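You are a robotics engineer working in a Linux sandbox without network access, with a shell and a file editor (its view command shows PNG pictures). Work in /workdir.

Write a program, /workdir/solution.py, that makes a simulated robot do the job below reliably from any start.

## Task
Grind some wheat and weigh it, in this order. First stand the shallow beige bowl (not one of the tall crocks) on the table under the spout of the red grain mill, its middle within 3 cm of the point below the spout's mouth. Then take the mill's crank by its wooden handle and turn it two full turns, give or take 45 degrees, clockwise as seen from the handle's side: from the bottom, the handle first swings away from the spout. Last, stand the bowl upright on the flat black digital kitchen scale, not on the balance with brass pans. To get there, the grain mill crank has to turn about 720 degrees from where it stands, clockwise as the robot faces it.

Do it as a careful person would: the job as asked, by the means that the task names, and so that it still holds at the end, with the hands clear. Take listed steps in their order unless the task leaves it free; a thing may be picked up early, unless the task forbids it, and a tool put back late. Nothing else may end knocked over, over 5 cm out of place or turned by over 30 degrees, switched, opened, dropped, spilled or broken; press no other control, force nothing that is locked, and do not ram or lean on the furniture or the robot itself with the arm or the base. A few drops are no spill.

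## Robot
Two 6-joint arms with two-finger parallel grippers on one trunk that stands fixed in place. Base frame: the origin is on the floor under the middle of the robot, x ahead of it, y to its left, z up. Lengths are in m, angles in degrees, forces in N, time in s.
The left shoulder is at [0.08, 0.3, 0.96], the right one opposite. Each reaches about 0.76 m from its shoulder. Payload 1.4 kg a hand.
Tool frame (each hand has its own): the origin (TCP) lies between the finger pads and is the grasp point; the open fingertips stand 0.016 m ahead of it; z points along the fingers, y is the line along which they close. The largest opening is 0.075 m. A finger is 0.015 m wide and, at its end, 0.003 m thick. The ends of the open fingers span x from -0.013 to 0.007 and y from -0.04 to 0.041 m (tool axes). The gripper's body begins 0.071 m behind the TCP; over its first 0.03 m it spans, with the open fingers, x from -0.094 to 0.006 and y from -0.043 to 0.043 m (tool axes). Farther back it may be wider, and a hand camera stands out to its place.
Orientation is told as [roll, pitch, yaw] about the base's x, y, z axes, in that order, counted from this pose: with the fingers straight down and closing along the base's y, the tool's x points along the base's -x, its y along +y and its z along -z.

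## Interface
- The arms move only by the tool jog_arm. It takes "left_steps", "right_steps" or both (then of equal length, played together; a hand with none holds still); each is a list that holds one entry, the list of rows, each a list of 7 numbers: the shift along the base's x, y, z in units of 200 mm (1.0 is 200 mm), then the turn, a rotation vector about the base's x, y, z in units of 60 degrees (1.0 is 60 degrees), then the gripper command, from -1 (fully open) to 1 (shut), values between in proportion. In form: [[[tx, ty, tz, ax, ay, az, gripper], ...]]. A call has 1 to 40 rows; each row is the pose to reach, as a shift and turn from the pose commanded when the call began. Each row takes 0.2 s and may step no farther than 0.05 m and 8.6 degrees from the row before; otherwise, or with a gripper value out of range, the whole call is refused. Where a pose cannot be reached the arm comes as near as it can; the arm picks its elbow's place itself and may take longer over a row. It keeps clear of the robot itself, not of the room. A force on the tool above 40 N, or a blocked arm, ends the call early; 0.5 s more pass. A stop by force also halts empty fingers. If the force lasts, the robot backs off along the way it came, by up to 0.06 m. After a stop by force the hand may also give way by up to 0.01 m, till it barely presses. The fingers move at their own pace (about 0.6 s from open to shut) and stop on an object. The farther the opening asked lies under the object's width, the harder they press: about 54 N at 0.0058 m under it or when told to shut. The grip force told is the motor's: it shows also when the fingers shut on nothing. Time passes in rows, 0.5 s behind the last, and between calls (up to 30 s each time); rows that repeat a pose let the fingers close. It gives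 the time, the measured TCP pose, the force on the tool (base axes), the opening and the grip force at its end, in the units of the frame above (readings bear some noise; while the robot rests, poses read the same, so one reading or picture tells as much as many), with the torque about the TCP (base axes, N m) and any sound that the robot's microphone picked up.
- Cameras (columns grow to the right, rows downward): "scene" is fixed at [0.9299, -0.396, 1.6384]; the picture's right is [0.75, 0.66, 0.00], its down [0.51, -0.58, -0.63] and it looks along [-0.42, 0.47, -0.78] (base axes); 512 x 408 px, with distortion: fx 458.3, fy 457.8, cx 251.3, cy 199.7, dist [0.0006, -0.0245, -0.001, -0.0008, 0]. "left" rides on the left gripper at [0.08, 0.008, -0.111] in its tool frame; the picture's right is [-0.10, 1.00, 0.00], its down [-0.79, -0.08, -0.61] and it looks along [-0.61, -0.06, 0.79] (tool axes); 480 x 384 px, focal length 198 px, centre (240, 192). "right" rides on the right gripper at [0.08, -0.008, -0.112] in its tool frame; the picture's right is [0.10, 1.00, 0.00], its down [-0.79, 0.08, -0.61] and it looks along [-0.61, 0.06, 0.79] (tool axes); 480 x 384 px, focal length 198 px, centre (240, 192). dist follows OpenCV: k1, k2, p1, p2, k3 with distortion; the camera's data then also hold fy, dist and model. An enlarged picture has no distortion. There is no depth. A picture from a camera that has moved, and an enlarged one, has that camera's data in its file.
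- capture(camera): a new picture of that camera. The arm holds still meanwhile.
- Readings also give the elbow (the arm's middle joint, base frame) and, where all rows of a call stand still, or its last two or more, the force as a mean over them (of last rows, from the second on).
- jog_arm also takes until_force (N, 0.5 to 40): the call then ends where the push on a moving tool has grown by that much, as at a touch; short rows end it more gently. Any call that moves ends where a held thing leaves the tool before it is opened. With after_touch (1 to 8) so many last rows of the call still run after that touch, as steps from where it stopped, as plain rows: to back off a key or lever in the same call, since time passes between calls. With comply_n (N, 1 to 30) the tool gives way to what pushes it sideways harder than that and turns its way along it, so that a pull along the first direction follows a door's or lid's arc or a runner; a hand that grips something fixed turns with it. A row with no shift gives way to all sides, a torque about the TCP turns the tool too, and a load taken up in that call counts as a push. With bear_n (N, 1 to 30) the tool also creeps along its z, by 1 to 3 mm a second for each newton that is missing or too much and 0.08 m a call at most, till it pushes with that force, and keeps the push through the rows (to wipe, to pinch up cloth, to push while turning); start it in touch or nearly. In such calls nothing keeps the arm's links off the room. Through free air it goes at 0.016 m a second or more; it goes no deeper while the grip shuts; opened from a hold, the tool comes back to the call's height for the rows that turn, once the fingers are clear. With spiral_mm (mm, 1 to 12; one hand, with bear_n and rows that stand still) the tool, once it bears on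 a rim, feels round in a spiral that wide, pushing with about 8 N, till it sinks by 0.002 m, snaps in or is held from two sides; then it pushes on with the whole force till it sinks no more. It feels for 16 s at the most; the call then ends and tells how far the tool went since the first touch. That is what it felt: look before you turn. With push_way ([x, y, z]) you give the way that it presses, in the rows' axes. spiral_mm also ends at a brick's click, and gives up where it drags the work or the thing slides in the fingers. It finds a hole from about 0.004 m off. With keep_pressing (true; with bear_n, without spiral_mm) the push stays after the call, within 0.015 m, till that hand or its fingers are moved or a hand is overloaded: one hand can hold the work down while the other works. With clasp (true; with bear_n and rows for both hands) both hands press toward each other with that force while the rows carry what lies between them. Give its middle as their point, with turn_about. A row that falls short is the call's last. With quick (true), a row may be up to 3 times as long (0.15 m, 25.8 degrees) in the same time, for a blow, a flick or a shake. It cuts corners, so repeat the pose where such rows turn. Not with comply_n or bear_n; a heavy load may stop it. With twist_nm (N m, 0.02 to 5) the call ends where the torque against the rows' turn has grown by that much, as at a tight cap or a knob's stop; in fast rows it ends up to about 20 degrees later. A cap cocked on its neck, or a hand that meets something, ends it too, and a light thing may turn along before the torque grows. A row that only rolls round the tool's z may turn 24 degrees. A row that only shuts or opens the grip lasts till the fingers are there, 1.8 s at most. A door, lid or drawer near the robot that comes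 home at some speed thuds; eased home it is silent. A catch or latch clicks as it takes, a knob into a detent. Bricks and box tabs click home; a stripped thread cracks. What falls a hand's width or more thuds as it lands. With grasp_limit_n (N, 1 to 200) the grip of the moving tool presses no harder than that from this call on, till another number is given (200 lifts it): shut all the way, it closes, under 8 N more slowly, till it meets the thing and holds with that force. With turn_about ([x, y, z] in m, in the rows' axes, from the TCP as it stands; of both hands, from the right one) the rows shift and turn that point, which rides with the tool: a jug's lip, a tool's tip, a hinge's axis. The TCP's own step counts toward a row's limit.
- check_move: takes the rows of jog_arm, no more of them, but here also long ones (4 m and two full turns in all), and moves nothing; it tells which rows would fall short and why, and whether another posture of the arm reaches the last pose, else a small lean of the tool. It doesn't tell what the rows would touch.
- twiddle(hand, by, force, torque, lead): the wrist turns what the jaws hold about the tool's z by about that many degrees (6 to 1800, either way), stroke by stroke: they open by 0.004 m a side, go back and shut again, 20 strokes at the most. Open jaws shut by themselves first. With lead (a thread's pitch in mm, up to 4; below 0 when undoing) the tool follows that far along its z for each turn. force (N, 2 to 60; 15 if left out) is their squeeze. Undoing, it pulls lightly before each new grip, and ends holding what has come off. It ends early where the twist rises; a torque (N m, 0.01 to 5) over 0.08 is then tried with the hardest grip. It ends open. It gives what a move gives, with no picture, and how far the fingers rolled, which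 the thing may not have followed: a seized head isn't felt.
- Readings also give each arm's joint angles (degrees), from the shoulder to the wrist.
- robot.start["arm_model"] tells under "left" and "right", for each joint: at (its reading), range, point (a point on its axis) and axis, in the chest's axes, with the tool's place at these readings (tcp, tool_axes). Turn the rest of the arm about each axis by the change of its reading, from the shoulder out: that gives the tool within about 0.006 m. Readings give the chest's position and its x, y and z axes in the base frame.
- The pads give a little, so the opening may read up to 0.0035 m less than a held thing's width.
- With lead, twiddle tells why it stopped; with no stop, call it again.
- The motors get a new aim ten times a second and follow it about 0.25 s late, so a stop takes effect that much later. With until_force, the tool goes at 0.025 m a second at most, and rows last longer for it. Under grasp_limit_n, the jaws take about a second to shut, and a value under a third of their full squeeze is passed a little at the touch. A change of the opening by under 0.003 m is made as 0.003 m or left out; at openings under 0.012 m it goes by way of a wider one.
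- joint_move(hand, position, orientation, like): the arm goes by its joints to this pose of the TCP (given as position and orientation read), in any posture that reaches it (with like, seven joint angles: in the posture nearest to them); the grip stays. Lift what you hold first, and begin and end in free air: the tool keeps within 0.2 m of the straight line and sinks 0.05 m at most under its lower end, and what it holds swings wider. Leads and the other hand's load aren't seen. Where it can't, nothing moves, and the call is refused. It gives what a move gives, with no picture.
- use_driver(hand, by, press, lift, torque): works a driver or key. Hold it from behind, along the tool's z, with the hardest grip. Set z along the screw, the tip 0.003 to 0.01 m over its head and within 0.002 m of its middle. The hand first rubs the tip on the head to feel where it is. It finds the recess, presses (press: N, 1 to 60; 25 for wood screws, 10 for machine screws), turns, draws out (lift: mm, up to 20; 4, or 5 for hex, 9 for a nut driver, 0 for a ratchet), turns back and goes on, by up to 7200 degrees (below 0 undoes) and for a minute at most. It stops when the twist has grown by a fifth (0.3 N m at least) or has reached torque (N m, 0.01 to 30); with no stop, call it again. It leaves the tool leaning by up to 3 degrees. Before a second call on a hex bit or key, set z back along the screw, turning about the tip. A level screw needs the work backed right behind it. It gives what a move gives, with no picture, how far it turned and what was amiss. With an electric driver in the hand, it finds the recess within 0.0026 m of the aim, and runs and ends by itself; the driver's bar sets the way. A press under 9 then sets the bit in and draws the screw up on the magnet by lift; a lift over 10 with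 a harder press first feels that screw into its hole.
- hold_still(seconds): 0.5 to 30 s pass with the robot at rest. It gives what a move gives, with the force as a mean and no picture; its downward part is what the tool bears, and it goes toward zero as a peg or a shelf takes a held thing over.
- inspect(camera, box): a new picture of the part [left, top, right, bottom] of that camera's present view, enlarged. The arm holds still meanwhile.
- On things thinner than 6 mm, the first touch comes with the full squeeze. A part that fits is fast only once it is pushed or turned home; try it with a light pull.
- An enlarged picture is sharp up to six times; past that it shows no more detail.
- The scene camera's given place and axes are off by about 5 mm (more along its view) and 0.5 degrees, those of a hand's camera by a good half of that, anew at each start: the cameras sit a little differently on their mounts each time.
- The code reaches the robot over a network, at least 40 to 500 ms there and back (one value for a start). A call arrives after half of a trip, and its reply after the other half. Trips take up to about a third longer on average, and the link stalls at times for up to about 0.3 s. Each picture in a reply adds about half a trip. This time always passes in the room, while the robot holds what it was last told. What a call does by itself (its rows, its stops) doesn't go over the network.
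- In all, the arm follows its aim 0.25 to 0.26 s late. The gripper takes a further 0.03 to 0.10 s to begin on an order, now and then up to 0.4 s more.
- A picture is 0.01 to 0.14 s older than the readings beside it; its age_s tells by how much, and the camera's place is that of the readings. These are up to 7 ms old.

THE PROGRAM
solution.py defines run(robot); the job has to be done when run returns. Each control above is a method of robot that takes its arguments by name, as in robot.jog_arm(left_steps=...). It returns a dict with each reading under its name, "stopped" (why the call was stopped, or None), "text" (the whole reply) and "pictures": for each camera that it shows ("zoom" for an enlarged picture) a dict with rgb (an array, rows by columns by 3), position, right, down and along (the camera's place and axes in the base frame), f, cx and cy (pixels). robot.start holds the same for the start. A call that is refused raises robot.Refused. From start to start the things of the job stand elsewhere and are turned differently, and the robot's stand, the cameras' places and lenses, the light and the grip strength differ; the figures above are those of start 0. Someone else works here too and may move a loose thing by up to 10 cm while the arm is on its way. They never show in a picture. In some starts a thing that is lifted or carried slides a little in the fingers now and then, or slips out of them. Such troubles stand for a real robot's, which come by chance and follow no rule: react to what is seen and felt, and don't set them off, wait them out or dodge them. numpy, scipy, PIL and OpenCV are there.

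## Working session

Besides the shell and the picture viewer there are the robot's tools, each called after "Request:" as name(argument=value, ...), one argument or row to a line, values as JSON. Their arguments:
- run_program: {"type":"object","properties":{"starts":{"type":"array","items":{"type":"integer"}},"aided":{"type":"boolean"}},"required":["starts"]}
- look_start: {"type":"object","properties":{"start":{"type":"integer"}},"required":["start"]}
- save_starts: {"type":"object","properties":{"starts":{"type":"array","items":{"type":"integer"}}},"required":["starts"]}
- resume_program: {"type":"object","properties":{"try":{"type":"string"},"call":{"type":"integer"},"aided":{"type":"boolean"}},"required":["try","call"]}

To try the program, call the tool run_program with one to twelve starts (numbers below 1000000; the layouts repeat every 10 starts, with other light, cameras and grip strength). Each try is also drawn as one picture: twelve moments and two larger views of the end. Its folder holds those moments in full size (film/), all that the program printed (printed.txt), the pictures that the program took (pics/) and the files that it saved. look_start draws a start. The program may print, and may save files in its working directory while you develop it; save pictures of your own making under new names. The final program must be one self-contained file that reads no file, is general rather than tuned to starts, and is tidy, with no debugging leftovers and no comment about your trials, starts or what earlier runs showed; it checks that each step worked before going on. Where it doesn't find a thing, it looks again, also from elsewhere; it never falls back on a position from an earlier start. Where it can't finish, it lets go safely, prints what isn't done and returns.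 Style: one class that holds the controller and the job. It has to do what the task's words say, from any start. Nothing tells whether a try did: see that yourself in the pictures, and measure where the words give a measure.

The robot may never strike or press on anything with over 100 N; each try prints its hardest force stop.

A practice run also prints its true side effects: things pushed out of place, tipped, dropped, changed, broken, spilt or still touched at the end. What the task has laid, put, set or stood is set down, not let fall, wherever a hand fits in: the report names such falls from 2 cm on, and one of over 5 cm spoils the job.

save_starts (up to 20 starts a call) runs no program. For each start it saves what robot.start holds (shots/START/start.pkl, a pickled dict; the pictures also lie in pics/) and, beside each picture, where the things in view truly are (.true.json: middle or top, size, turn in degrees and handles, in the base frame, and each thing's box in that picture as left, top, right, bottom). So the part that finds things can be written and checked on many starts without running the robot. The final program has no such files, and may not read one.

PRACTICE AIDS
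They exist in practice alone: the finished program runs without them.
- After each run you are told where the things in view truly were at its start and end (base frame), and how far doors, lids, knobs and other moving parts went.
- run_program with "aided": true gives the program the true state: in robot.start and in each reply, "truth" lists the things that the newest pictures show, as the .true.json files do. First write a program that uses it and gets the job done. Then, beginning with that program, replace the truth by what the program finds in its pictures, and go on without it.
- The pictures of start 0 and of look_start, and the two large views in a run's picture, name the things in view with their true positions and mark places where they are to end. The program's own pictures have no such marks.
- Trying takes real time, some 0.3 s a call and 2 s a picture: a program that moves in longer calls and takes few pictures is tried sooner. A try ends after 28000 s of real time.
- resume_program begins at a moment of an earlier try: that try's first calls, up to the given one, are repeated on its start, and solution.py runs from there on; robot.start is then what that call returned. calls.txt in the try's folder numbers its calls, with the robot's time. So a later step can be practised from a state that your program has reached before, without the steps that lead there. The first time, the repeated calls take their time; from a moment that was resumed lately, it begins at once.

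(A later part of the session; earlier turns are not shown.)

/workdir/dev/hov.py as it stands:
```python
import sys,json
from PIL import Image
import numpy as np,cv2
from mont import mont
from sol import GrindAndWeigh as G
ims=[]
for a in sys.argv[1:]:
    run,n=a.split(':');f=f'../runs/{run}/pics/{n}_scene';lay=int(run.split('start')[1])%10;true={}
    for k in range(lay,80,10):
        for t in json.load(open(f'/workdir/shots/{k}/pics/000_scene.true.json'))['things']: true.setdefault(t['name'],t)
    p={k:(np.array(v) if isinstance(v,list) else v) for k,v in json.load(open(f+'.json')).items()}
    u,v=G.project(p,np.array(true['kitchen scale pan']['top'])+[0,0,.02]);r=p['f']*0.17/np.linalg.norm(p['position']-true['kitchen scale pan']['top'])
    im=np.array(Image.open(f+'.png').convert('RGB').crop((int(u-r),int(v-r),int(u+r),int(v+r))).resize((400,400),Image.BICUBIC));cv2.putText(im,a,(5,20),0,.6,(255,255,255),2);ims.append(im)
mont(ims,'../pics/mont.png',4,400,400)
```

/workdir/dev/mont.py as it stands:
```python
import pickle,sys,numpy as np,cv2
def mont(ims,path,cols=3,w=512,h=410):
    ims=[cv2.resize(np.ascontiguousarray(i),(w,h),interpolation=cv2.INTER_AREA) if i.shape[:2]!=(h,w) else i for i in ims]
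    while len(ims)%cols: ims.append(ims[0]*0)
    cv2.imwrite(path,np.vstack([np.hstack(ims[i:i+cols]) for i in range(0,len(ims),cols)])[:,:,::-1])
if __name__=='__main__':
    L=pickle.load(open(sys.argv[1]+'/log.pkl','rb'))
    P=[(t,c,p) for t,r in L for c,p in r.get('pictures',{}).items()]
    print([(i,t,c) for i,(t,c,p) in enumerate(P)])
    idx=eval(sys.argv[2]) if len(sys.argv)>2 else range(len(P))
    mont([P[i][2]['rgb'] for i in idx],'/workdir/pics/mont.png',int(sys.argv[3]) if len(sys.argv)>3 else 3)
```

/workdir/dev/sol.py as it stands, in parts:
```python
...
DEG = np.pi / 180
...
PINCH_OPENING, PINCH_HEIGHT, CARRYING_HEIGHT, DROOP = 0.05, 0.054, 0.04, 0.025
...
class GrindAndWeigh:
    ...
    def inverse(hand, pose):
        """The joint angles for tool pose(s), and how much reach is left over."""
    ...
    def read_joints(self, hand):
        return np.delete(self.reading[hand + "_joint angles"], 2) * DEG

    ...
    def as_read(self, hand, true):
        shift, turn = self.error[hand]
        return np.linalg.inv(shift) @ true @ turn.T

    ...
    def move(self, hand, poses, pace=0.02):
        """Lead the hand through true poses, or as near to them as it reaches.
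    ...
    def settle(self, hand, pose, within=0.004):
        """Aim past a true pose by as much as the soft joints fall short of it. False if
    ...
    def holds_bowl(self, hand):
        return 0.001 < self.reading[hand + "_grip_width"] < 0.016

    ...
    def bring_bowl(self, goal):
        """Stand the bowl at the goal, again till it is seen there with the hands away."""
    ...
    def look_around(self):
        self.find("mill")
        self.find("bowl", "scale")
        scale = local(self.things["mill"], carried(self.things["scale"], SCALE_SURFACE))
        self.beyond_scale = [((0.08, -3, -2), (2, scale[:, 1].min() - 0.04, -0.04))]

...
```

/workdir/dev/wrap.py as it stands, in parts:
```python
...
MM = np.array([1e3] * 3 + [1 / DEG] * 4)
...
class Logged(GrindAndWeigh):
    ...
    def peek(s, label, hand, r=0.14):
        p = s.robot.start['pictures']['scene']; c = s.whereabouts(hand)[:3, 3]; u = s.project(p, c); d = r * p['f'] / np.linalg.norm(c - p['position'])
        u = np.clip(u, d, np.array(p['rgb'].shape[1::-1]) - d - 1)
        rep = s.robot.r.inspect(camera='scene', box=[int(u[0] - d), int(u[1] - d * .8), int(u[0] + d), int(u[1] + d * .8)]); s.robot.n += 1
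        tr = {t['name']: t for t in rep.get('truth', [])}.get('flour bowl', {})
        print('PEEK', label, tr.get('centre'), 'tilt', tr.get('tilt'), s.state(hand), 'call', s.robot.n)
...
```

View /workdir/pics/mont.png

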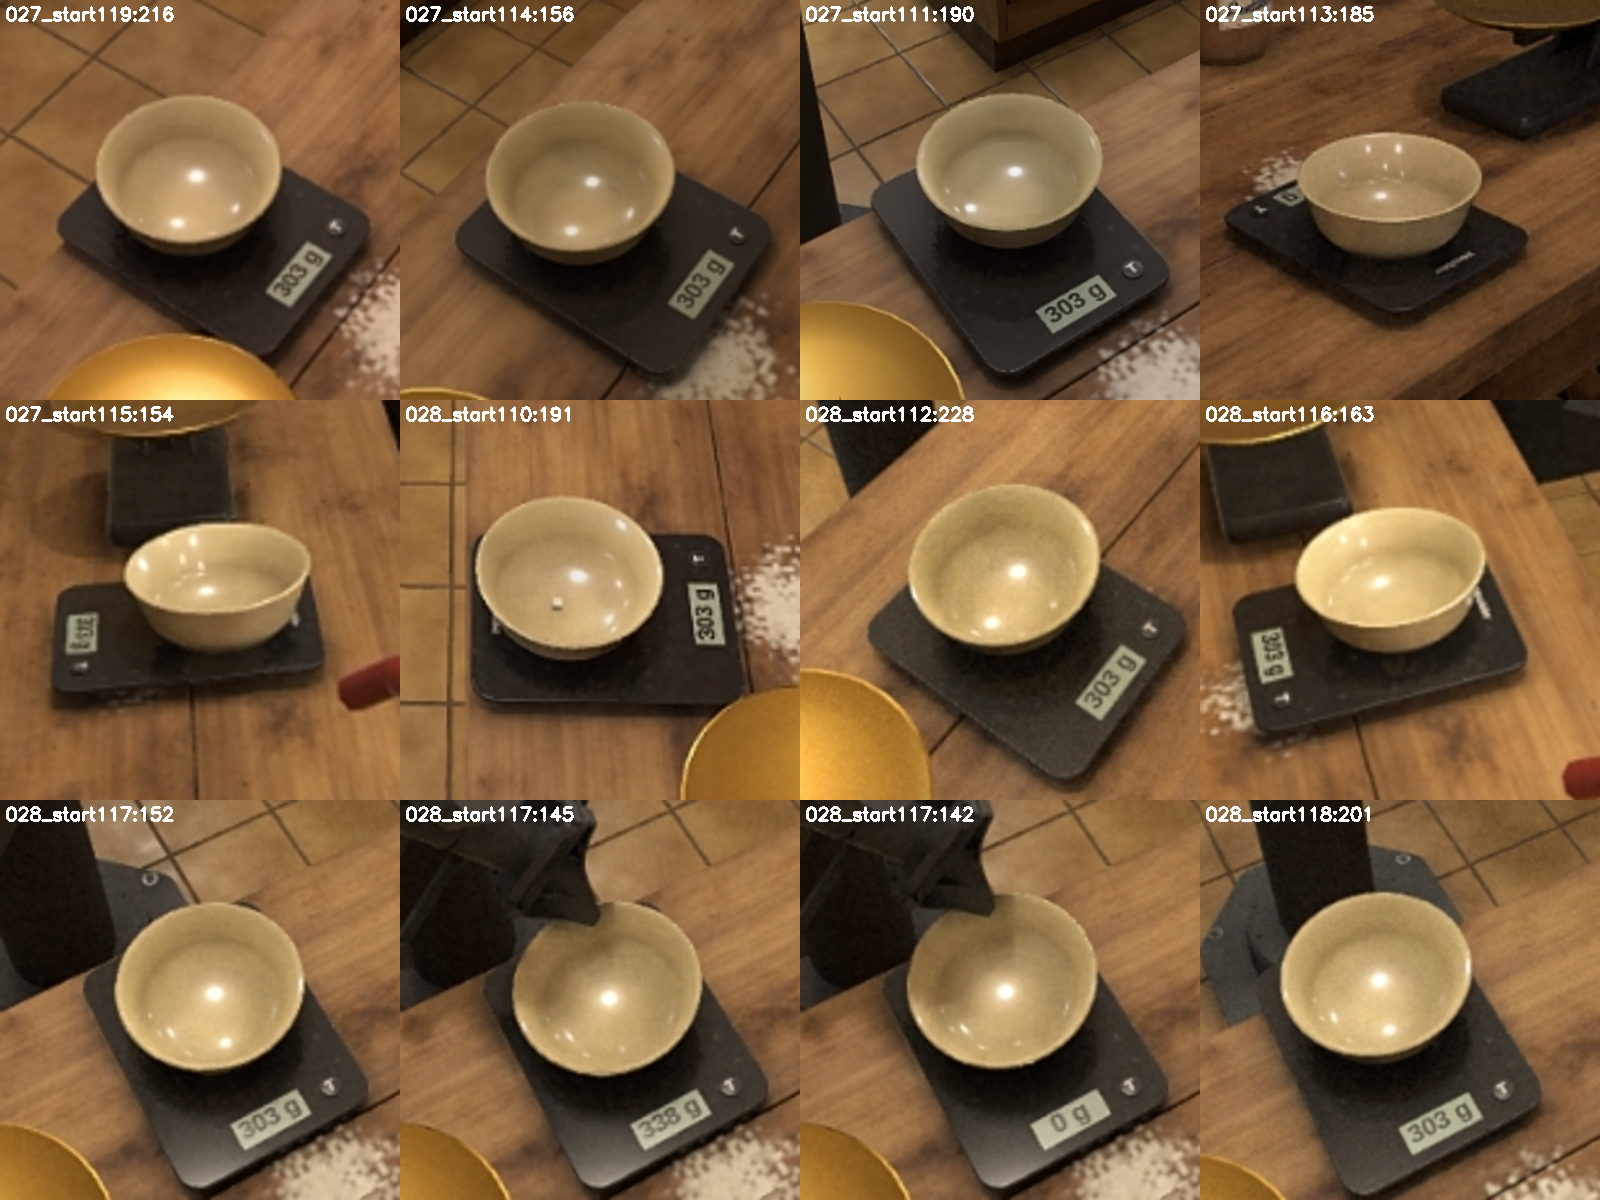

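```bash
cd /workdir/dev; export OMP_NUM_THREADS=1; A=""; for r in ../runs/011_* ../runs/012_* ../runs/013_* ../runs/014_* ../runs/015_* ../runs/016_* ../runs/017_*; do f=$(ls $r/pics/*_scene.png | tail -1); n=$(basename $f | cut -c1-3); A="$A $(basename $r):$n"; done; echo $A; sed -i 's/mont(ims,.*/mont(ims,"..\/pics\/mont.png",*((4,400,400) if len(ims)<13 else (7,260,260)))/' hov.py; python hov.py $A; grep -h -i "crank" ../runs/01[1-6]_*/log.txt | tail -3
```

```text
011_start0:196 011_start2:318 011_start4:194 011_start5:164 012_start21:160 012_start22:254 012_start26:181 012_start27:170 012_start28:108 012_start29:200 013_start24:098 013_start28:058 013_start32:065 013_start39:056 014_start30:200 014_start34:198 014_start38:187 014_start41:172 014_start42:256 014_start49:244 015_start49:051 015_start52:067 015_start54:113 016_start51:112 016_start53:121 016_start55:104 016_start56:189 017_start100:183 017_start102:237 017_start104:037 017_start107:150
    [pic 26 call 149 scene] bowl [0.527, -0.401, 0.911] tilt 4 crank -0.0
    [pic 27 call 152 scene] bowl [0.526, -0.401, 0.891] tilt 4 crank -0.0
  [pic 28 call 158 scene] bowl [0.525, -0.4, 0.889] tilt 0 crank -0.0
```

View /workdir/pics/mont.png

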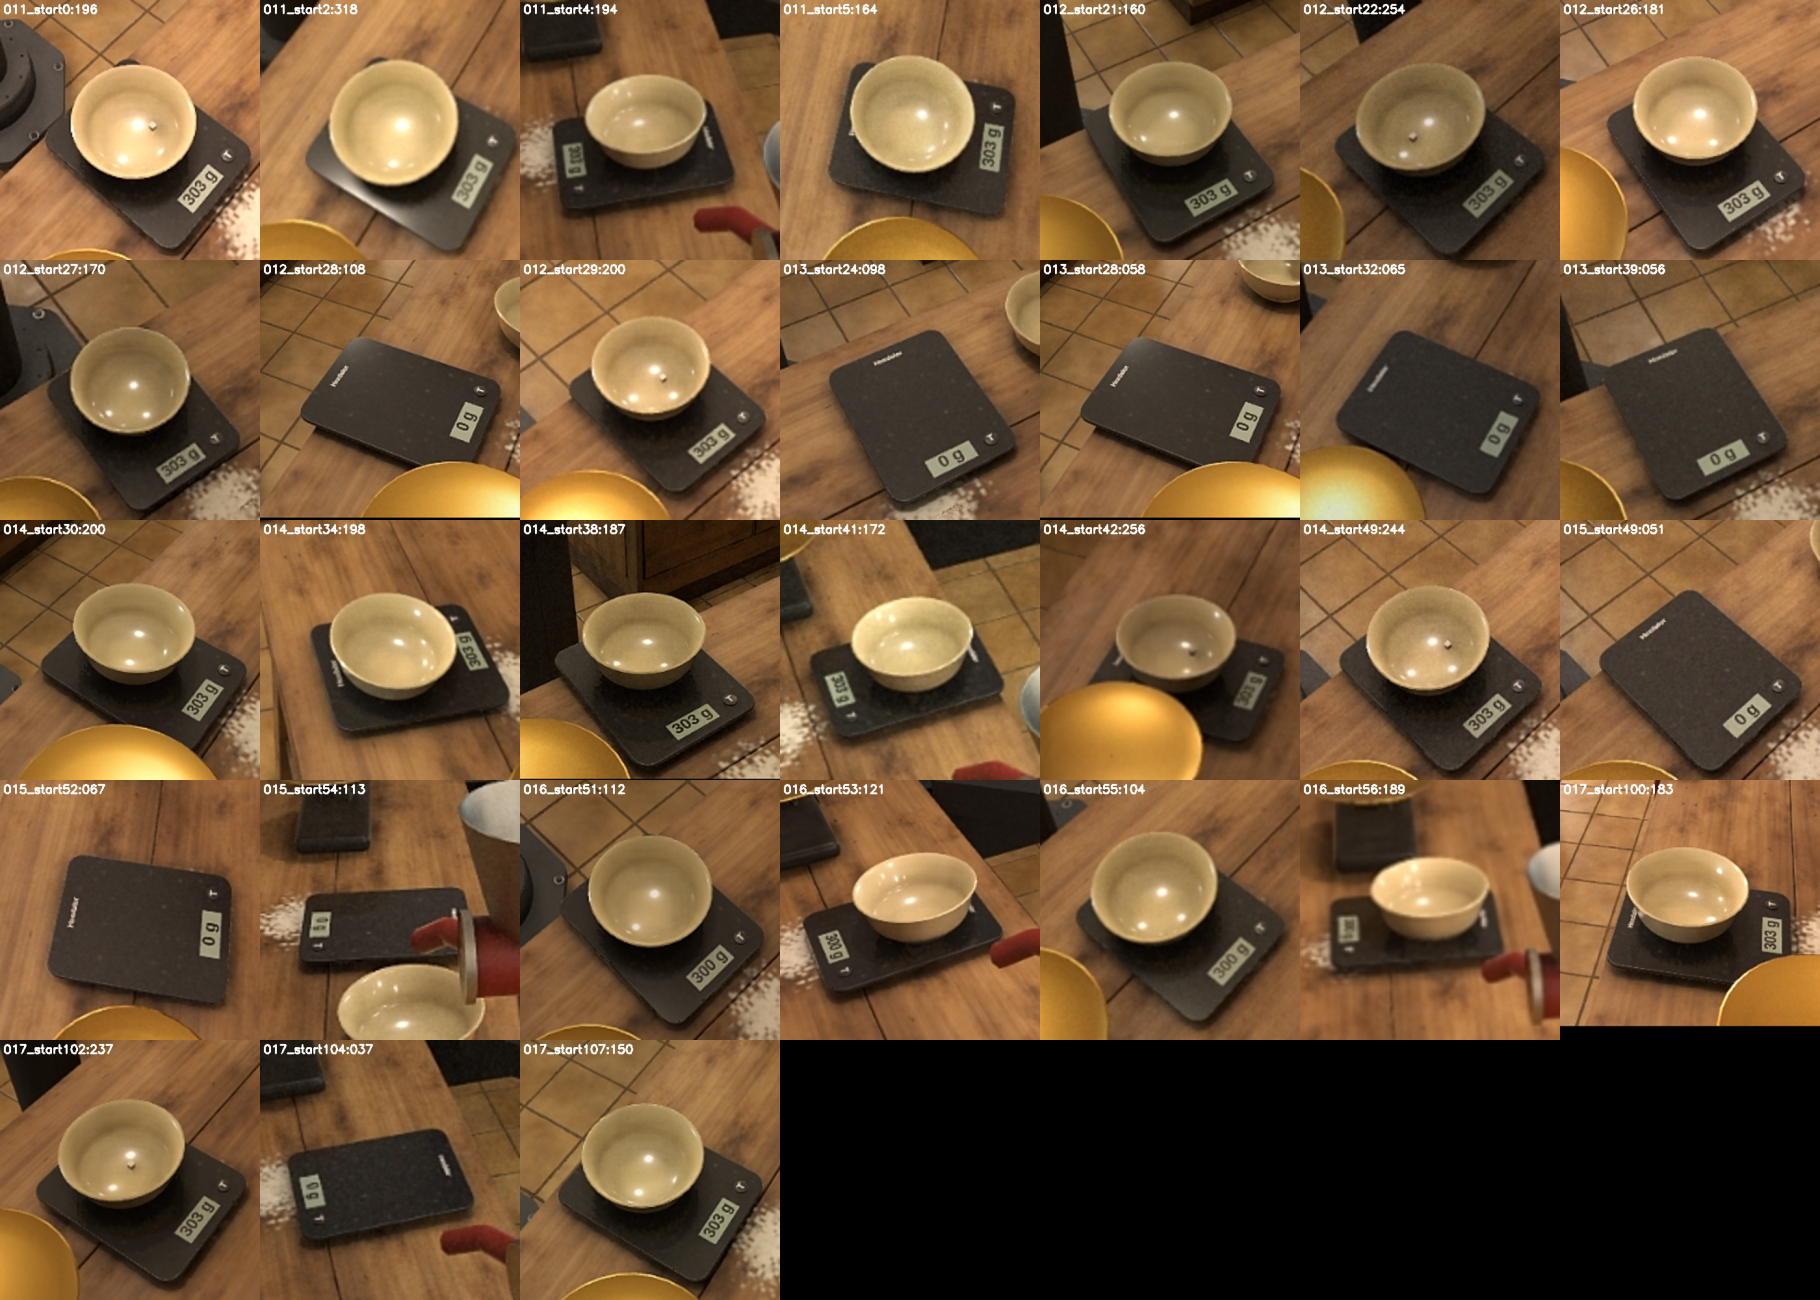

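```bash
cd /workdir/dev; ls; cat dev.sh; cat x3.py; cat devlog.py 2>/dev/null | head -80
```

```text
__pycache__
bak1
bak2
bak3
bak4
bak5
base.py
base2.py
build.sh
cal.pkl
dev.sh
e1.py
e2.py
ed.py
fakerobot.py
hov.py
kin.py
millfit.py
mk.sh
mont.py
old_p5.txt
p1_head.py
p2_arm.py
p3_see.py
p4_move.py
p5_job.py
plan.py
r1.py
r2.py
replay.py
sol.py
spout.py
spout2.py
t1.py
t10.py
t11.py
t12.py
t13.py
t14.py
t15.py
t16.py
t17.py
t18.py
t19.py
t2.py
t20.py
t21.py
t22.py
t23.py
t24.py
t25.py
t26.py
t27.py
t28.py
t29.py
t3.py
t30.py
t31.py
t32.py
t33.py
t34.py
t35.py
t36.py
t37.py
t4.py
t5.py
t6.py
t7.py
t8.py
t9.py
tri.py
view.py
vis.py
wrap.py
x1.py
x2.py
x3.py
x4.py
x5.py
#!/bin/bash
cd /workdir/dev; ./build.sh; cat sol.py wrap.py $1 > ../solution.py; python3 -m py_compile ../solution.py
_grip = Logged.grip
def grip(s, hand, opening):
    flat = abs(s.read_pose(hand)[2, 1]) > 0.6
    if opening == 0 and flat: s.peek('before', hand)
    r = _grip(s, hand, opening)
    if opening == 0 and flat: s.peek('shut', hand)
    return r
Logged.grip = grip
def MAIN(job):
    job.look_around(); job.bring_bowl('mill'); print('bowl placed')
```

```bash
cd /workdir/dev; cat wrap.py; echo ------; cat x5.py; echo ------; cat fakerobot.py
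```

```text
# ---- dev logging only
import pickle, time, traceback
np.set_printoptions(suppress=True, linewidth=200, precision=3)
MM = np.array([1e3] * 3 + [1 / DEG] * 4)
class Spy:
    def __init__(s, robot): s.r = robot; s.start = robot.start; s.Refused = robot.Refused; s.job = None; s.n = 0
    def jog_arm(s, **kw):
        rep = s.r.jog_arm(**kw); s.n += 1; s.last = rep
        extra = [f'{k}={v}' for k, v in rep.items() if 'reach' in k or 'sound' in k or 'heard' in k]
        if rep['stopped'] or extra: print('   !! call', s.n, rep['stopped'], extra)
        return rep
    def capture(s, **kw):
        rep = s.r.capture(**kw); s.n += 1; s.truth = rep.get('truth', []); return rep
class Logged(GrindAndWeigh):
    depth = 0; log = []
    def state(s, h):
        d = difference(s.aim[h], s.read_pose(h)) * MM[:6]
        return f"P{s.read_pose(h)[:3,3]} off{d.round().astype(int)} F{np.round(s.reading[h+'_contact_force']).astype(int)} w{s.reading[h+'_grip_width']} f{s.reading[h+'_finger_force']}"
    def picture(s, camera):
        p = super().picture(camera)
        s.log.append(dict(camera=camera, n=s.robot.n, pic={k: v for k, v in p.items() if k not in ('planes', 'mill', 'bowl', 'scale', 'brass', 'gripper')}, reading={k: v for k, v in s.reading.items() if k not in ('pictures', 'truth')},
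                          things=dict(s.things), error=dict(s.error), opening=dict(s.opening), crank=s.crank_angle, truth=s.robot.truth))
        tr = {t['name']: t for t in s.robot.truth}; txt = ''
        if 'flour bowl' in tr: txt += f" bowl {tr['flour bowl']['centre']} tilt {tr['flour bowl']['tilt']}"
        if 'grain mill crank' in tr: txt += f" crank {tr['grain mill crank']['now']}"
        print('  ' * s.depth + f'[pic {len(s.log)-1} call {s.robot.n} {camera}]{txt}')
        return p
    def peek(s, label, hand, r=0.14):
        p = s.robot.start['pictures']['scene']; c = s.whereabouts(hand)[:3, 3]; u = s.project(p, c); d = r * p['f'] / np.linalg.norm(c - p['position'])
        u = np.clip(u, d, np.array(p['rgb'].shape[1::-1]) - d - 1)
        rep = s.robot.r.inspect(camera='scene', box=[int(u[0] - d), int(u[1] - d * .8), int(u[0] + d), int(u[1] + d * .8)]); s.robot.n += 1
        tr = {t['name']: t for t in rep.get('truth', [])}.get('flour bowl', {})
        print('PEEK', label, tr.get('centre'), 'tilt', tr.get('tilt'), s.state(hand), 'call', s.robot.n)
    moves = []
    def play(s, hand, poses, *a, **k):
        q0 = s.read_joints(hand); a0 = s.inverse(hand, s.aim[hand])[0]; r = super().play(hand, poses, *a, **k)
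        s.moves.append((hand, s.robot.n, a0, s.inverse(hand, np.array(poses))[0], q0, s.read_joints(hand), s.reading[hand + '_grip_width'], r)); return r
    def measure(s, picture, name, doubt):
        m, st = super().measure(picture, name, doubt); print('  ' * s.depth + f'measure {name} {m:.2f} {(st*MM).round(1)}'); s.log[-1]['fit'] = (name, m, st); return m, st
    def fit(s, *a, **k):
        r = super().fit(*a, **k); s.last_match = max(s.last_match, r[0]); return r
    def locate(s, picture, name, *a, **k):
        s.last_match = 0
        ok = super().locate(picture, name, *a, **k)
        print('  ' * s.depth + f'locate {name} {"near" if a else k or "any"} ' + (f'{s.things[name][:3,3]} tilt {np.degrees(np.arccos(min(1,s.things[name][2,2]))):.0f} match {s.last_match:.2f}' if ok else 'NO'))
        if ok: s.log[-1].setdefault('found', {})[name] = s.things[name]
        return ok
def logged(name, show):
    f = getattr(GrindAndWeigh, name)
    def g(s, *a, **k):
        if name == 'park' and a[0] in s.parked: return
        if show == 'enter': print('  ' * s.depth + f'> {name}', *[x for x in a if isinstance(x, (str, float, np.integer))])
        s.depth += 1
        try: r = f(s, *a, **k)
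        finally: s.depth -= 1
        if show != 'enter': print('  ' * s.depth + f"{name} {show(s, a, r)} (call {s.robot.n}, t {s.reading['t']})")
        return r
    setattr(Logged, name, g)
for n in ('carry_bowl', 'stroke', 'bring_bowl', 'grind', 'draw_bowl'):
    if hasattr(GrindAndWeigh, n): logged(n, 'enter')
logged('move', lambda s, a, r: f'{a[0]} {r} ' + s.state(a[0]) + f' M{(difference(s.as_read(a[0], a[1][-1]), s.read_pose(a[0])) * MM[:6]).round().astype(int)}')
for n in ('go', 'park', 'grip', 'relax', 'set_down', 'hover', 'pinch'): logged(n, lambda s, a, r: f'{a[0]} {r} ' + s.state(a[0]))
logged('settle', lambda s, a, r: f'{r} miss {(difference(s.as_read(a[0], a[1]), s.read_pose(a[0])) * MM[:6]).round(1)}')
logged('correct', lambda s, a, r: f'{r} shift {(s.error[a[0]][0][:3,3]*1e3).round(1)} turn {Rotation.from_matrix(s.error[a[0]][1][:3,:3]).as_rotvec(degrees=True).round(1)} crank {s.crank_angle/DEG:.1f}')
logged('plan_carry', lambda s, a, r: f'{a[0]} ease {r[0]:.2f} tip {(TIPPINGS[r[1]][[0,6,12,18]]/DEG).round()} style {STYLES[r[1][0]]} places {RIM_PLACES[r[1][0]]/DEG:.0f}..{RIM_PLACES[r[1][-1]]/DEG:.0f}')
logged('stopover', lambda s, a, r: f'{r}')
logged('plan_stroke', lambda s, a, r: f'{r[0]} to {r[2]/DEG:.0f}')
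def run(robot):
    import io, contextlib
    job = Logged(Spy(robot)); job.log = []; job.moves = []; out = io.StringIO()
    with contextlib.redirect_stdout(out):
        try: MAIN(job)
        except Exception: print(traceback.format_exc())
    text = out.getvalue(); open('log.txt', 'w').write(text); lines = text.splitlines()
    print(' '.join(f'{k}:{text.count(k)}' for k in ('> carry', '> draw', '> stroke', 'correct False', '!!', ' NO', 'go left False', 'go right False', 'hover left False', 'hover right False')  if k in text))
    print(lines[-1][:1500])
    pickle.dump(job.log, open('log.pkl', 'wb')); pickle.dump(job.moves, open('moves.pkl', 'wb'))
MAIN = lambda job: job.work()
------
RESULT = []
def flat_trial(j, home, depth, up, press, lean):
    bowl = j.things['bowl']
    mask = np.isclose(TIPPINGS, 63 * DEG) & (STYLES % 7 == lean)
    eases = np.array([np.where(mask, j.pinch_ease(h, bowl, np.inf), -1) for h in SIDES])
    slack = np.array([j.inverse(h, bowl @ PINCHES)[1] for h in SIDES])
    side, k = np.unravel_index((np.where(eases > 0.03, np.minimum(eases, 0.12) + slack, -1)).argmax(), eases.shape); hand = list(SIDES)[side]
    if eases[side, k] <= 0.03 or slack[side, k] < 0.022: return None
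    frame = (bowl @ turned(UP, RIM_PLACES[k]) @ turned(LEFT, WALL_LEAN + TIPPINGS[k]))[:3, :3]
    outward, deeper = frame[:, 0], -frame[:, 2]
    pose = shifted(depth * 1e-3 * deeper - up * 1e-3 * outward) @ bowl @ PINCHES[k]
    if not j.face_bowl(hand, off_the_rim(pose)):
        j.park(hand); return None
    near = off_the_rim(pose, 0.45)
    j.move(hand, [near], pace=0.01); j.settle(hand, near); j.correct(hand, 'bowl', doubt=0.25)
    j.move(hand, [pose], pace=0.01); j.settle(hand, pose)
    miss = difference(pose, j.whereabouts(hand))[:3]
    t0 = truth(j, hand); stops = 0
    if press:
        for w in (0.038, 0.026, 0.014):
            j.opening[hand] = w
            stops += not j.play(hand, [shifted(press * 1e-3 / 3 * outward) @ j.aim[hand]])
    j.opening[hand] = 0; stops += not j.play(hand, [j.aim[hand]])
    t1 = truth(j, hand); w = j.reading[hand + '_grip_width']; kept = False
    if j.holds_bowl(hand):
        way = j.bowl_way(home); e, pinches = j.plan_carry(hand, way, TIPPINGS[k], held=k)
        j.deliver(hand, way, pinches, None); kept = j.holds_bowl(hand)
    j.grip(hand, PINCH_OPENING); j.move(hand, [off_the_rim(j.whereabouts(hand))], pace=0.01)
    RESULT.append(f"d{depth} u{up} p{press} l{lean} {hand[0]} miss {miss@deeper*1e3:.0f},{-miss@outward*1e3:.0f} pushed {np.linalg.norm(t0[0]-j.t00)*1e3:.0f} -> w{w*1e3:.1f} tilt {t1[1]} moved {(t1[0]-t0[0])[:2]@unit(deeper[:2])*1e3:.0f} {'KEPT' if kept else 'lost'}" + ' STOP' * stops)
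    print('RESULT', RESULT[-1]); return hand
def truth(j, hand):
    p = j.robot.start['pictures']['scene']; u = j.project(p, j.things['bowl'][:3, 3] + 0.03 * UP); d = 70
    u = np.clip(u, d, np.array(p['rgb'].shape[1::-1]) - d - 1)
    rep = j.robot.r.inspect(camera='scene', box=[int(u[0] - d), int(u[1] - d * .8), int(u[0] + d), int(u[1] + d * .8)]); j.robot.n += 1
    t = {t['name']: t for t in rep.get('truth', [])}.get('flour bowl', {'centre': [0, 0, 0], 'tilt': -1})
    return np.array(t['centre']), t['tilt']
def MAIN(j):
    j.look_around(); home = j.things['bowl'][:3, 3].copy()
    shoulder = np.array([0.06, 0.3 * np.sign(home[1]), home[2]]); home = shoulder + unit(home - shoulder) * 0.715
    trials = [(d, u, p, 2 if (n + m) % 2 else 4) for n, d in enumerate((-4, 2, 12)) for m, (u, p) in enumerate(((0, 0), (0, 18), (8, 0), (8, 21)))]
    try:
        for trial in trials:
            for attempt in range(3):
                j.find('bowl'); j.t00 = truth(j, None)[0]
                if flat_trial(j, home, *trial): break
                e, carry = j.best_carry(home); j.carry_bowl(*carry, None)
    finally:
        print(' | '.join(RESULT))
------
# kinematic stand-in: checks plans and code paths offline (pictures are replaced by perfect knowledge)
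import sys,pickle,time
from sol import *
from plan import layout
JOINT_FRICTION[:]=0
class Fake:
    Refused=ValueError
    def __init__(s,i):
        s.start=pickle.load(open(f'../shots/{i}/start.pkl','rb'));s.rep=dict(s.start);s.rows=0;s.calls=0
        j=GrindAndWeigh(s);s.pose=dict(j.aim)
    def capture(s,camera): return s.start
    def jog_arm(s,**kw):
        h='left' if 'left_steps' in kw else 'right';rows=np.array(kw[h+'_steps'][0]);s.rows+=len(rows);s.calls+=1
        P=[stepped(s.pose[h],r[:6]*ROW_UNITS) for r in rows];s.pose[h]=P[-1];q,sl=GrindAndWeigh.inverse(h,np.array(P))
        if sl.min()<0 or (q<JOINT_LOW-2*DEG).any() or (q>JOINT_HIGH+2*DEG).any(): print('   LIMIT',sl.min())
        r=s.rep=dict(s.rep,stopped=None);r[h+'_position']=P[-1][:3,3];r[h+'_orientation']=Rotation.from_matrix(P[-1][:3,:3]@FINGERS_DOWN).as_euler('xyz',degrees=True)
        r[h+'_joint angles']=np.insert(q[-1]/DEG,2,0);w=(1-rows[-1,6])/2*.075
        r[h+'_grip_width']=w if w>0 else (0.024 if local(s.job.things['mill'],P[-1][:3,3])[0]<0 else 0.004);return r
class Blind(GrindAndWeigh):
    blind=False
    def find(s,*n):
        if not s.blind: super().find(*n)
    def stays(s,*a): return True
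    def correct(s,h,n,**k): return True
    def locate(s,*a,**k): return True if s.blind else super().locate(*a,**k)
    def picture(s,c): return None if s.blind else super().picture(c)
    def look_around(s): super().look_around();s.blind=True
    def plan_carry(s,*a,**k):
        r=super().plan_carry(*a,**k);s.say.append(f'{a[0][0]}{r[0]:.2f}/t{TIPPINGS[r[1][0]]/DEG:.0f}s{STYLES[r[1][0]]}');return r
    def plan_stroke(s,*a):
        r=super().plan_stroke(*a);P=s.things['mill']@turned(AHEAD,np.linspace(s.crank_angle,r[2],20))@r[1];e=min(s.ease(r[0],P,.026,['crank']).min(),s.ease(r[0],P[[0,-1]]@BACKED_OFF,.075,['crank']).min());s.say.append(f'{r[0][0]}>{r[2]/DEG:.0f}({e:.2f})');return r
    def stopover(s,*a):
        r=super().stopover(*a);s.say.append('relay');return r
    def route(s,*a):
        t=time.time();r=super().route(*a)
        if r is None or time.time()-t>2: s.say.append(f'ROUTE {a[0]} {r is not None} {time.time()-t:.1f}')
        return r
def one(i):
    t=time.time();f=Fake(i);j=f.job=Blind(f);j.say=[];j.work();print(i,' '.join(j.say),'rows',f.rows,'calls',f.calls,f'{time.time()-t:.0f}s',flush=True)
if __name__=='__main__':
    from multiprocessing import Pool
    Pool(2).map(one,eval(sys.argv[1]),1)
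```

```bash
cd /workdir/dev; mkdir -p bak6; cp p*_*.py sol.py bak6/; cat > x6.py <<'EOF'
_hover = Logged.hover
def hover(s, hand, poses):
    s.lead[hand][2] = max(s.lead[hand][2], DROOP)
    for part in np.split(poses, [1, len(poses) // 2]):
        if not s.move(hand, part, pace=0.01) or not s.holds_bowl(hand): return False
        s.peek('moved', hand)
        s.settle(hand, part[-1]); s.peek('settled', hand)
        print('slack', s.inverse(hand, s.as_read(hand, part[-1]))[1], 'lead', s.lead[hand] * MM[:6], 'joints', s.read_joints(hand) / DEG, 'aim', s.inverse(hand, s.aim[hand])[0] / DEG)
    return s.holds_bowl(hand)
Logged.hover = hover
def MAIN(job):
    job.look_around(); job.bring_bowl('scale'); print('bowl placed')
EOF
./dev.sh x6.py; grep -n "" ../runs/028_start118/calls.txt | sed -n 108,118p
```

```text
108:108 250.2 s jog_arm
109:109 251.3 s jog_arm
110:110 253.3 s jog_arm
111:111 253.3 s capture
112:112 254.8 s capture
113:113 256.7 s jog_arm
114:114 262.1 s jog_arm
115:115 266.7 s jog_arm
116:116 266.8 s capture
117:117 266.9 s capture
118:118 269.6 s jog_arm
```

Request:
resume_program(
  try="028_start118",
  call=111,
  aided=true,
)

```text
start 118: the program ran to its end; ended at 255 s after 3 calls; force stops 0; side effects: none; picture: runs/029_start118/film.png
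truly, at the start (base frame, m): flour bowl middle [0.767, 0.143, 0.871], turned 175.0 degrees; grain mill catching spot top [0.71, 0.185, 0.84], turned -90.0 degrees; grain mill crank middle [0.524, 0.31, 0.952], turned to -0.0 degrees (shut 0.0, open 360.0); kitchen scale pan top [0.648, -0.12, 0.858], turned 90.0 degrees; kitchen scale middle [0.666, -0.12, 0.849], turned 90.0 degrees; kitchen scale tare button middle [0.752, -0.065, 0.859], slid to -0.0 (shut 0.0, open 0.002); left balance tray middle [0.82, -0.355, 0.958], turned to 0.0 degrees (shut -12.0, open 12.0)
truly, at the end (base frame, m): flour bowl middle [0.709, 0.174, 0.871], turned -155.0 degrees; grain mill catching spot top [0.71, 0.185, 0.84], turned -90.0 degrees; grain mill crank middle [0.524, 0.306, 0.952], turned to 717.2 degrees (shut 0.0, open 360.0); kitchen scale pan top [0.648, -0.12, 0.858], turned 90.0 degrees
truly, parts that move: grain mill crank turns from 0 (shut) to 360 (open) degrees: -0 at the start, -0.1 to 717.2 on the way, 717.2 at the end; kitchen scale tare button slides from 0 (shut) to 2 (open) mm: -0 at the start, -0 to -0 on the way, -0 at the end; left balance tray turns from -12 (shut) to 12 (open) degrees: 0 at the start, 0 to 0 on the way, 0 at the end; utensil drawer slides from 0 (shut) to 319 (open) mm: 0 at the start, 0 to 0 on the way, 0 at the end
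> carry:1
```

```bash
cd /workdir; cat runs/029_start118/log.txt | tail -30
```

```text
                       ~~~~~~~~~~~~~~^^^^^^^^^
  File "solution.py", line 1292, in g
    try: r = f(s, *a, **k)
             ~^^^^^^^^^^^^
  File "solution.py", line 1107, in bring_bowl
    self.carry_bowl(*carry, heading)
    ~~~~~~~~~~~~~~~^^^^^^^^^^^^^^^^^
  File "solution.py", line 1292, in g
    try: r = f(s, *a, **k)
             ~^^^^^^^^^^^^
  File "solution.py", line 1061, in carry_bowl
    if self.face_bowl(hand, off_the_rim(first)):
       ~~~~~~~~~~~~~~^^^^^^^^^^^^^^^^^^^^^^^^^^
  File "solution.py", line 986, in face_bowl
    if not self.go(hand, pose, PINCH_OPENING) or not self.stays("bowl"):
           ~~~~~~~^^^^^^^^^^^^^^^^^^^^^^^^^^^
  File "solution.py", line 1292, in g
    try: r = f(s, *a, **k)
             ~^^^^^^^^^^^^
  File "solution.py", line 871, in go
    self.park(OTHER[hand])
    ~~~~~~~~~^^^^^^^^^^^^^
  File "solution.py", line 1292, in g
    try: r = f(s, *a, **k)
             ~^^^^^^^^^^^^
  File "solution.py", line 885, in park
    eye = self.robot.start["pictures"]["scene"]["position"]
          ~~~~~~~~~~~~~~~~~~~~~~~~~~~~^^^^^^^^^
KeyError: 'scene'
```

Request:
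resume_program(
  try="028_start118",
  call=112,
  aided=true,
)

```text
start 118: the program ran to its end; ended at 325 s after 39 calls; force stops 0; side effects: none; picture: runs/030_start118/film.png
truly, at the start (base frame, m): flour bowl middle [0.767, 0.143, 0.871], turned 175.0 degrees; grain mill catching spot top [0.71, 0.185, 0.84], turned -90.0 degrees; grain mill crank middle [0.524, 0.31, 0.952], turned to -0.0 degrees (shut 0.0, open 360.0); kitchen scale pan top [0.648, -0.12, 0.858], turned 90.0 degrees; kitchen scale middle [0.666, -0.12, 0.849], turned 90.0 degrees; kitchen scale tare button middle [0.752, -0.065, 0.859], slid to -0.0 (shut 0.0, open 0.002); left balance tray middle [0.82, -0.355, 0.958], turned to 0.0 degrees (shut -12.0, open 12.0)
truly, at the end (base frame, m): flour bowl middle [0.641, -0.12, 0.889], turned 179.0 degrees; grain mill catching spot top [0.71, 0.185, 0.84], turned -90.0 degrees; grain mill crank middle [0.524, 0.306, 0.952], turned to 717.2 degrees (shut 0.0, open 360.0); kitchen scale pan top [0.648, -0.12, 0.858], turned 90.0 degrees
truly, parts that move: grain mill crank turns from 0 (shut) to 360 (open) degrees: -0 at the start, -0 to 717.2 on the way, 717.2 at the end; kitchen scale tare button slides from 0 (shut) to 2 (open) mm: -0 at the start, -0 to -0 on the way, -0 at the end; left balance tray turns from -12 (shut) to 12 (open) degrees: 0 at the start, 0 to 0 on the way, 0 at the end; utensil drawer slides from 0 (shut) to 319 (open) mm: 0 at the start, 0 to 0 on the way, 0 at the end; balance beam turns from -9 (shut) to 9 (open) degrees: -0 at the start, -0 to -0 on the way, -0 at the end
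> carry:1
bowl placed
```

```bash
cd /workdir; cat $(ls -d runs/03*_start118 | tail -1)/log.txt | cut -c1-230
```

```text
[pic 0 call 1 scene] bowl [0.709, 0.174, 0.871] tilt 0 crank 717.2
locate mill any [0.564 0.304 1.04 ] tilt 0 match 0.89
[pic 1 call 2 scene] bowl [0.709, 0.174, 0.871] tilt 0 crank 717.2
locate bowl any [0.709 0.168 0.84 ] tilt 0 match 0.96
locate scale any [ 0.661 -0.124  0.84 ] tilt 0 match 0.83
> bring_bowl scale
  [pic 2 call 3 scene] bowl [0.709, 0.174, 0.871] tilt 0 crank 717.2
  locate bowl near [0.709 0.168 0.84 ] tilt 0 match 0.95
  locate scale near [ 0.661 -0.124  0.84 ] tilt 0 match 0.81
  plan_carry left ease 0.28 tip [0. 0. 0. 0.] style 12 places 225..195 (call 3, t 254.8)
  plan_carry right ease -0.15 tip [0. 0. 0. 0.] style 6 places 160..135 (call 3, t 254.8)
  > carry_bowl left scale
      park right None P[ 0.08  -0.529  1.099] off[0 0 1 0 0 0] F[-1 -1  0] w0.0751 f0.0 (call 4, t 258.3)
      grip left None P[0.449 0.289 0.923] off[-2  0 -1  0  0  0] F[ 2 -1 -3] w0.05 f0.1 (call 5, t 259.3)
    go left True P[0.608 0.138 0.959] off[-6 -2  5  0  0  0] F[-8  1 -3] w0.05 f0.1 (call 8, t 271.8)
    [pic 3 call 9 scene] bowl [0.709, 0.174, 0.871] tilt 0 crank 717.2
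    locate bowl near [0.709 0.168 0.84 ] tilt 0 match 0.96
      [pic 4 call 10 left] bowl [0.709, 0.174, 0.871] tilt 0 crank 717.2
      measure bowl 0.93 [ 0.7  4.1 -6.1 -1.9 -0.1  0.4  0. ]
    correct True shift [-1.5 -4.9  2.4] turn [-0.1  1.3  1.4] crank 0.0 (call 10, t 271.8)
      move left True P[0.618 0.15  0.948] off[-3 -1  9  0  0  0] F[-4  0  1] w0.05 f0.1 M[ 2  5 -4 -1  0  1] (call 11, t 273.3)
      move left True P[0.617 0.148 0.948] off[-4  3 -7  0  1  1] F[-2  0 -3] w0.05 f0.1 M[ 1  3 -3  0  0  0] (call 12, t 274.0)
    settle True miss [ 1.   3.2 -3.3 -0.2  0.2  0.3] (call 12, t 274.0)
      move left True P[0.659 0.129 0.886] off[-5  4  5  0  0  0] F[-6  1  1] w0.05 f0.1 M[ 0  3 -1  0  0  0] (call 13, t 276.4)
      settle True miss [ 0.1  3.5 -0.5 -0.1 -0.  -0.1] (call 13, t 276.4)
      grip left None P[0.664 0.13  0.89 ] off[-1  4  8  1 -1  1] F[-4  1  2] w0.0051 f55.4 (call 14, t 277.5)
    pinch left True P[0.664 0.13  0.89 ] off[-1  4  8  1 -1  1] F[-4  1  2] w0.0051 f55.4 (call 14, t 277.5)
    move left True P[0.646 0.13  0.918] off[-16   5 -42   1   7   1] F[ 0  0 -5] w0.0051 f55.2 M[-12   4  -9   1   6   0] (call 15, t 279.7)
PEEK moved [0.687, 0.181, 0.892] tilt 7 P[0.646 0.13  0.918] off[-16   5 -42   1   7   1] F[ 0  0 -5] w0.0051 f55.2 call 16
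      move left True P[0.657 0.126 0.925] off[-15   3 -39   1   7   1] F[10 -2 -2] w0.0051 f54.6 M[-1  0 -2  0  1  0] (call 17, t 280.5)
    settle True miss [-1.4  0.1 -2.  -0.1  1.3  0.3] (call 17, t 280.5)
PEEK settled [0.7, 0.176, 0.902] tilt 4 P[0.657 0.126 0.925] off[-15   3 -39   1   7   1] F[10 -2 -2] w0.0051 f54.6 call 18
slack 0.06806457689379769 lead [14.039 -2.107 32.369 -0.882 -5.43  -0.673] joints [ 13.2  44.1  72.3   9.2  71.4 -28.2] aim [ 13.149  42.185  71.643   4.919  71.175 -29.682]
    move left True P[ 0.627 -0.011  0.929] off[-15   6 -25   1   5   0] F[-11   6  -4] w0.0051 f54.9 M[-1  3  2  1  0 -1] (call 19, t 285.6)
PEEK moved [0.672, 0.038, 0.907] tilt 3 P[ 0.627 -0.011  0.929] off[-15   6 -25   1   5   0] F[-11   6  -4] w0.0051 f54.9 call 20
    settle True miss [-1.   2.8  2.4  0.6  0.2 -0.6] (call 20, t 285.6)
PEEK settled [0.672, 0.038, 0.907] tilt 3 P[ 0.627 -0.011  0.929] off[-15   6 -25   1   5   0] F[-11   6  -4] w0.0051 f54.9 call 21
slack 0.04883529079509802 lead [14.039 -2.107 32.369 -0.882 -5.43  -0.673] joints [ 28.6  48.8  63.7  10.7  84.1 -20.6] aim [ 28.69   48.864  61.573   7.702  84.86  -21.727]
    move left True P[ 0.581 -0.125  0.93 ] off[-12  10 -24   3   5   1] F[-16  10  -4] w0.0041 f55.3 M[3 9 3 2 0 0] (call 22, t 290.4)
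PEEK moved [0.644, -0.108, 0.904] tilt 5 P[ 0.581 -0.125  0.93 ] off[-12  10 -24   3   5   1] F[-16  10  -4] w0.0041 f55.3 call 23
      move left True P[ 0.578 -0.134  0.921] off[-11  11 -40   4   6   1] F[-2  1 -3] w0.0041 f54.7 M[-1  0 -6  1  0  0] (call 24, t 291.2)
      move left True P[ 0.579 -0.134  0.921] off[-13   8 -45   4   6   1] F[ 0  0 -4] w0.0041 f55.3 M[ 0  0 -6  0  0  0] (call 25, t 292.0)
      move left True P[ 0.577 -0.135  0.923] off[-13   8 -47   4   6   1] F[-9  5 -6] w0.0041 f55.7 M[-1 -1 -4  0  0  0] (call 26, t 292.7)
    settle True miss [-1.5 -0.7 -4.   0.4  0.3 -0. ] (call 26, t 292.7)
PEEK settled [0.641, -0.116, 0.895] tilt 7 P[ 0.577 -0.135  0.923] off[-13   8 -47   4   6   1] F[-9  5 -6] w0.0041 f55.7 call 27
slack 0.011659136202043507 lead [12.169 -9.473 39.117 -3.742 -6.032 -1.093] joints [ 36.1  62.9  38.1  25.7  65.7 -33.2] aim [ 35.835  61.22   35.688  22.485  64.769 -34.12 ]
    [pic 5 call 28 scene] bowl [0.641, -0.116, 0.895] tilt 7 crank 717.2
    locate scale near [ 0.662 -0.124  0.84 ] tilt 0 match 0.94
      relax left None P[ 0.576 -0.135  0.918] off[0 0 0 0 0 0] F[ 3 -1  1] w0.0041 f55.0 (call 30, t 296.8)
    set_down left None P[ 0.576 -0.135  0.918] off[0 0 0 0 0 0] F[ 3 -1  1] w0.0041 f55.0 (call 30, t 296.8)
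    [pic 6 call 31 scene] bowl [0.641, -0.117, 0.893] tilt 7 crank 717.2
    locate bowl near [ 0.639 -0.116  0.858] tilt 0 match 0.87
    grip left None P[ 0.574 -0.134  0.914] off[-2  1 -5  1  0  0] F[ 6 -4  0] w0.0496 f0.0 (call 32, t 298.1)
    move left True P[ 0.544 -0.097  0.978] off[-1 -2 -4  0  0  1] F[ 8 -6  1] w0.0496 f0.0 M[-2  0 -1  0  0  1] (call 33, t 300.5)
  park left None P[0.081 0.533 1.102] off[1 3 4 0 0 0] F[2 1 2] w0.0496 f0.2 (call 38, t 324.5)
  [pic 7 call 39 scene] bowl [0.641, -0.12, 0.889] tilt 0 crank 717.2
  locate bowl near [ 0.639 -0.123  0.858] tilt 0 match 0.99
  locate scale near [ 0.662 -0.124  0.84 ] tilt 0 match 0.96
bowl placed
```

```bash
cd /workdir/runs; for r in 014_* 016_* 012_*; do grep -A1 "^ *hover .* True" $r/log.txt | grep "pic" | sed "s/^ */$r /"; done | cut -c1-120; echo; grep -h PEEK 02[0-6]*/log.txt | grep -v "before\|shut" | head -20 | cut -c1-100
```

```text
014_start30 [pic 27 call 142 scene] bowl [0.668, -0.103, 0.898] tilt 4 crank 719.3
014_start30 [pic 29 call 156 scene] bowl [0.676, -0.117, 0.913] tilt 3 crank 719.3
014_start34 [pic 26 call 156 scene] bowl [0.534, -0.337, 0.904] tilt 4 crank 720.8
014_start38 [pic 26 call 146 scene] bowl [0.644, -0.111, 0.893] tilt 3 crank 716.5
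014_start41 [pic 25 call 131 scene] bowl [0.621, 0.035, 0.906] tilt 1 crank 719.4
014_start42 [pic 38 call 210 scene] bowl [0.595, -0.319, 0.905] tilt 4 crank 719.3
014_start49 [pic 34 call 191 scene] bowl [0.489, -0.293, 0.902] tilt 5 crank 721.7
014_start49 [pic 36 call 200 scene] bowl [0.49, -0.304, 0.91] tilt 5 crank 721.7
016_start51 [pic 12 call 68 scene] bowl [0.617, 0.042, 0.905] tilt 4 crank -0.0
016_start51 [pic 14 call 77 scene] bowl [0.614, 0.032, 0.913] tilt 4 crank -0.0
016_start53 [pic 8 call 50 scene] bowl [0.547, -0.19, 0.893] tilt 4 crank -0.0
016_start53 [pic 13 call 77 scene] bowl [0.533, -0.261, 0.904] tilt 4 crank -0.0
016_start53 [pic 15 call 87 scene] bowl [0.542, -0.264, 0.911] tilt 5 crank -0.0
016_start55 [pic 8 call 51 scene] bowl [0.41, -0.503, 0.92] tilt 5 crank -0.0
016_start55 [pic 9 call 58 scene] bowl [0.407, -0.573, 0.923] tilt 5 crank -0.0
016_start55 [pic 11 call 67 scene] bowl [0.401, -0.574, 0.914] tilt 7 crank -0.0
016_start55 [pic 13 call 76 scene] bowl [0.402, -0.575, 0.914] tilt 9 crank -0.0
016_start56 [pic 8 call 53 scene] bowl [0.524, -0.34, 0.908] tilt 1 crank -0.0
016_start56 [pic 10 call 62 scene] bowl [0.525, -0.337, 0.909] tilt 1 crank -0.0
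016_start56 [pic 24 call 139 scene] bowl [0.522, -0.396, 0.907] tilt 4 crank -0.0
016_start56 [pic 26 call 149 scene] bowl [0.527, -0.401, 0.911] tilt 4 crank -0.0
012_start21 [pic 25 call 122 scene] bowl [0.617, 0.036, 0.902] tilt 2 crank 718.7
012_start22 [pic 37 call 198 scene] bowl [0.592, -0.313, 0.903] tilt 2 crank 719.0
012_start22 [pic 39 call 210 scene] bowl [0.593, -0.321, 0.902] tilt 2 crank 719.0
012_start26 [pic 22 call 134 scene] bowl [0.527, -0.396, 0.891] tilt 3 crank 718.1
012_start26 [pic 24 call 142 scene] bowl [0.521, -0.403, 0.9] tilt 4 crank 718.1
012_start27 [pic 22 call 121 scene] bowl [0.432, -0.386, 0.902] tilt 3 crank 721.4
012_start27 [pic 24 call 131 scene] bowl [0.433, -0.39, 0.904] tilt 3 crank 721.4
012_start29 [pic 29 call 160 scene] bowl [0.482, -0.301, 0.898] tilt 3 crank 725.9
```

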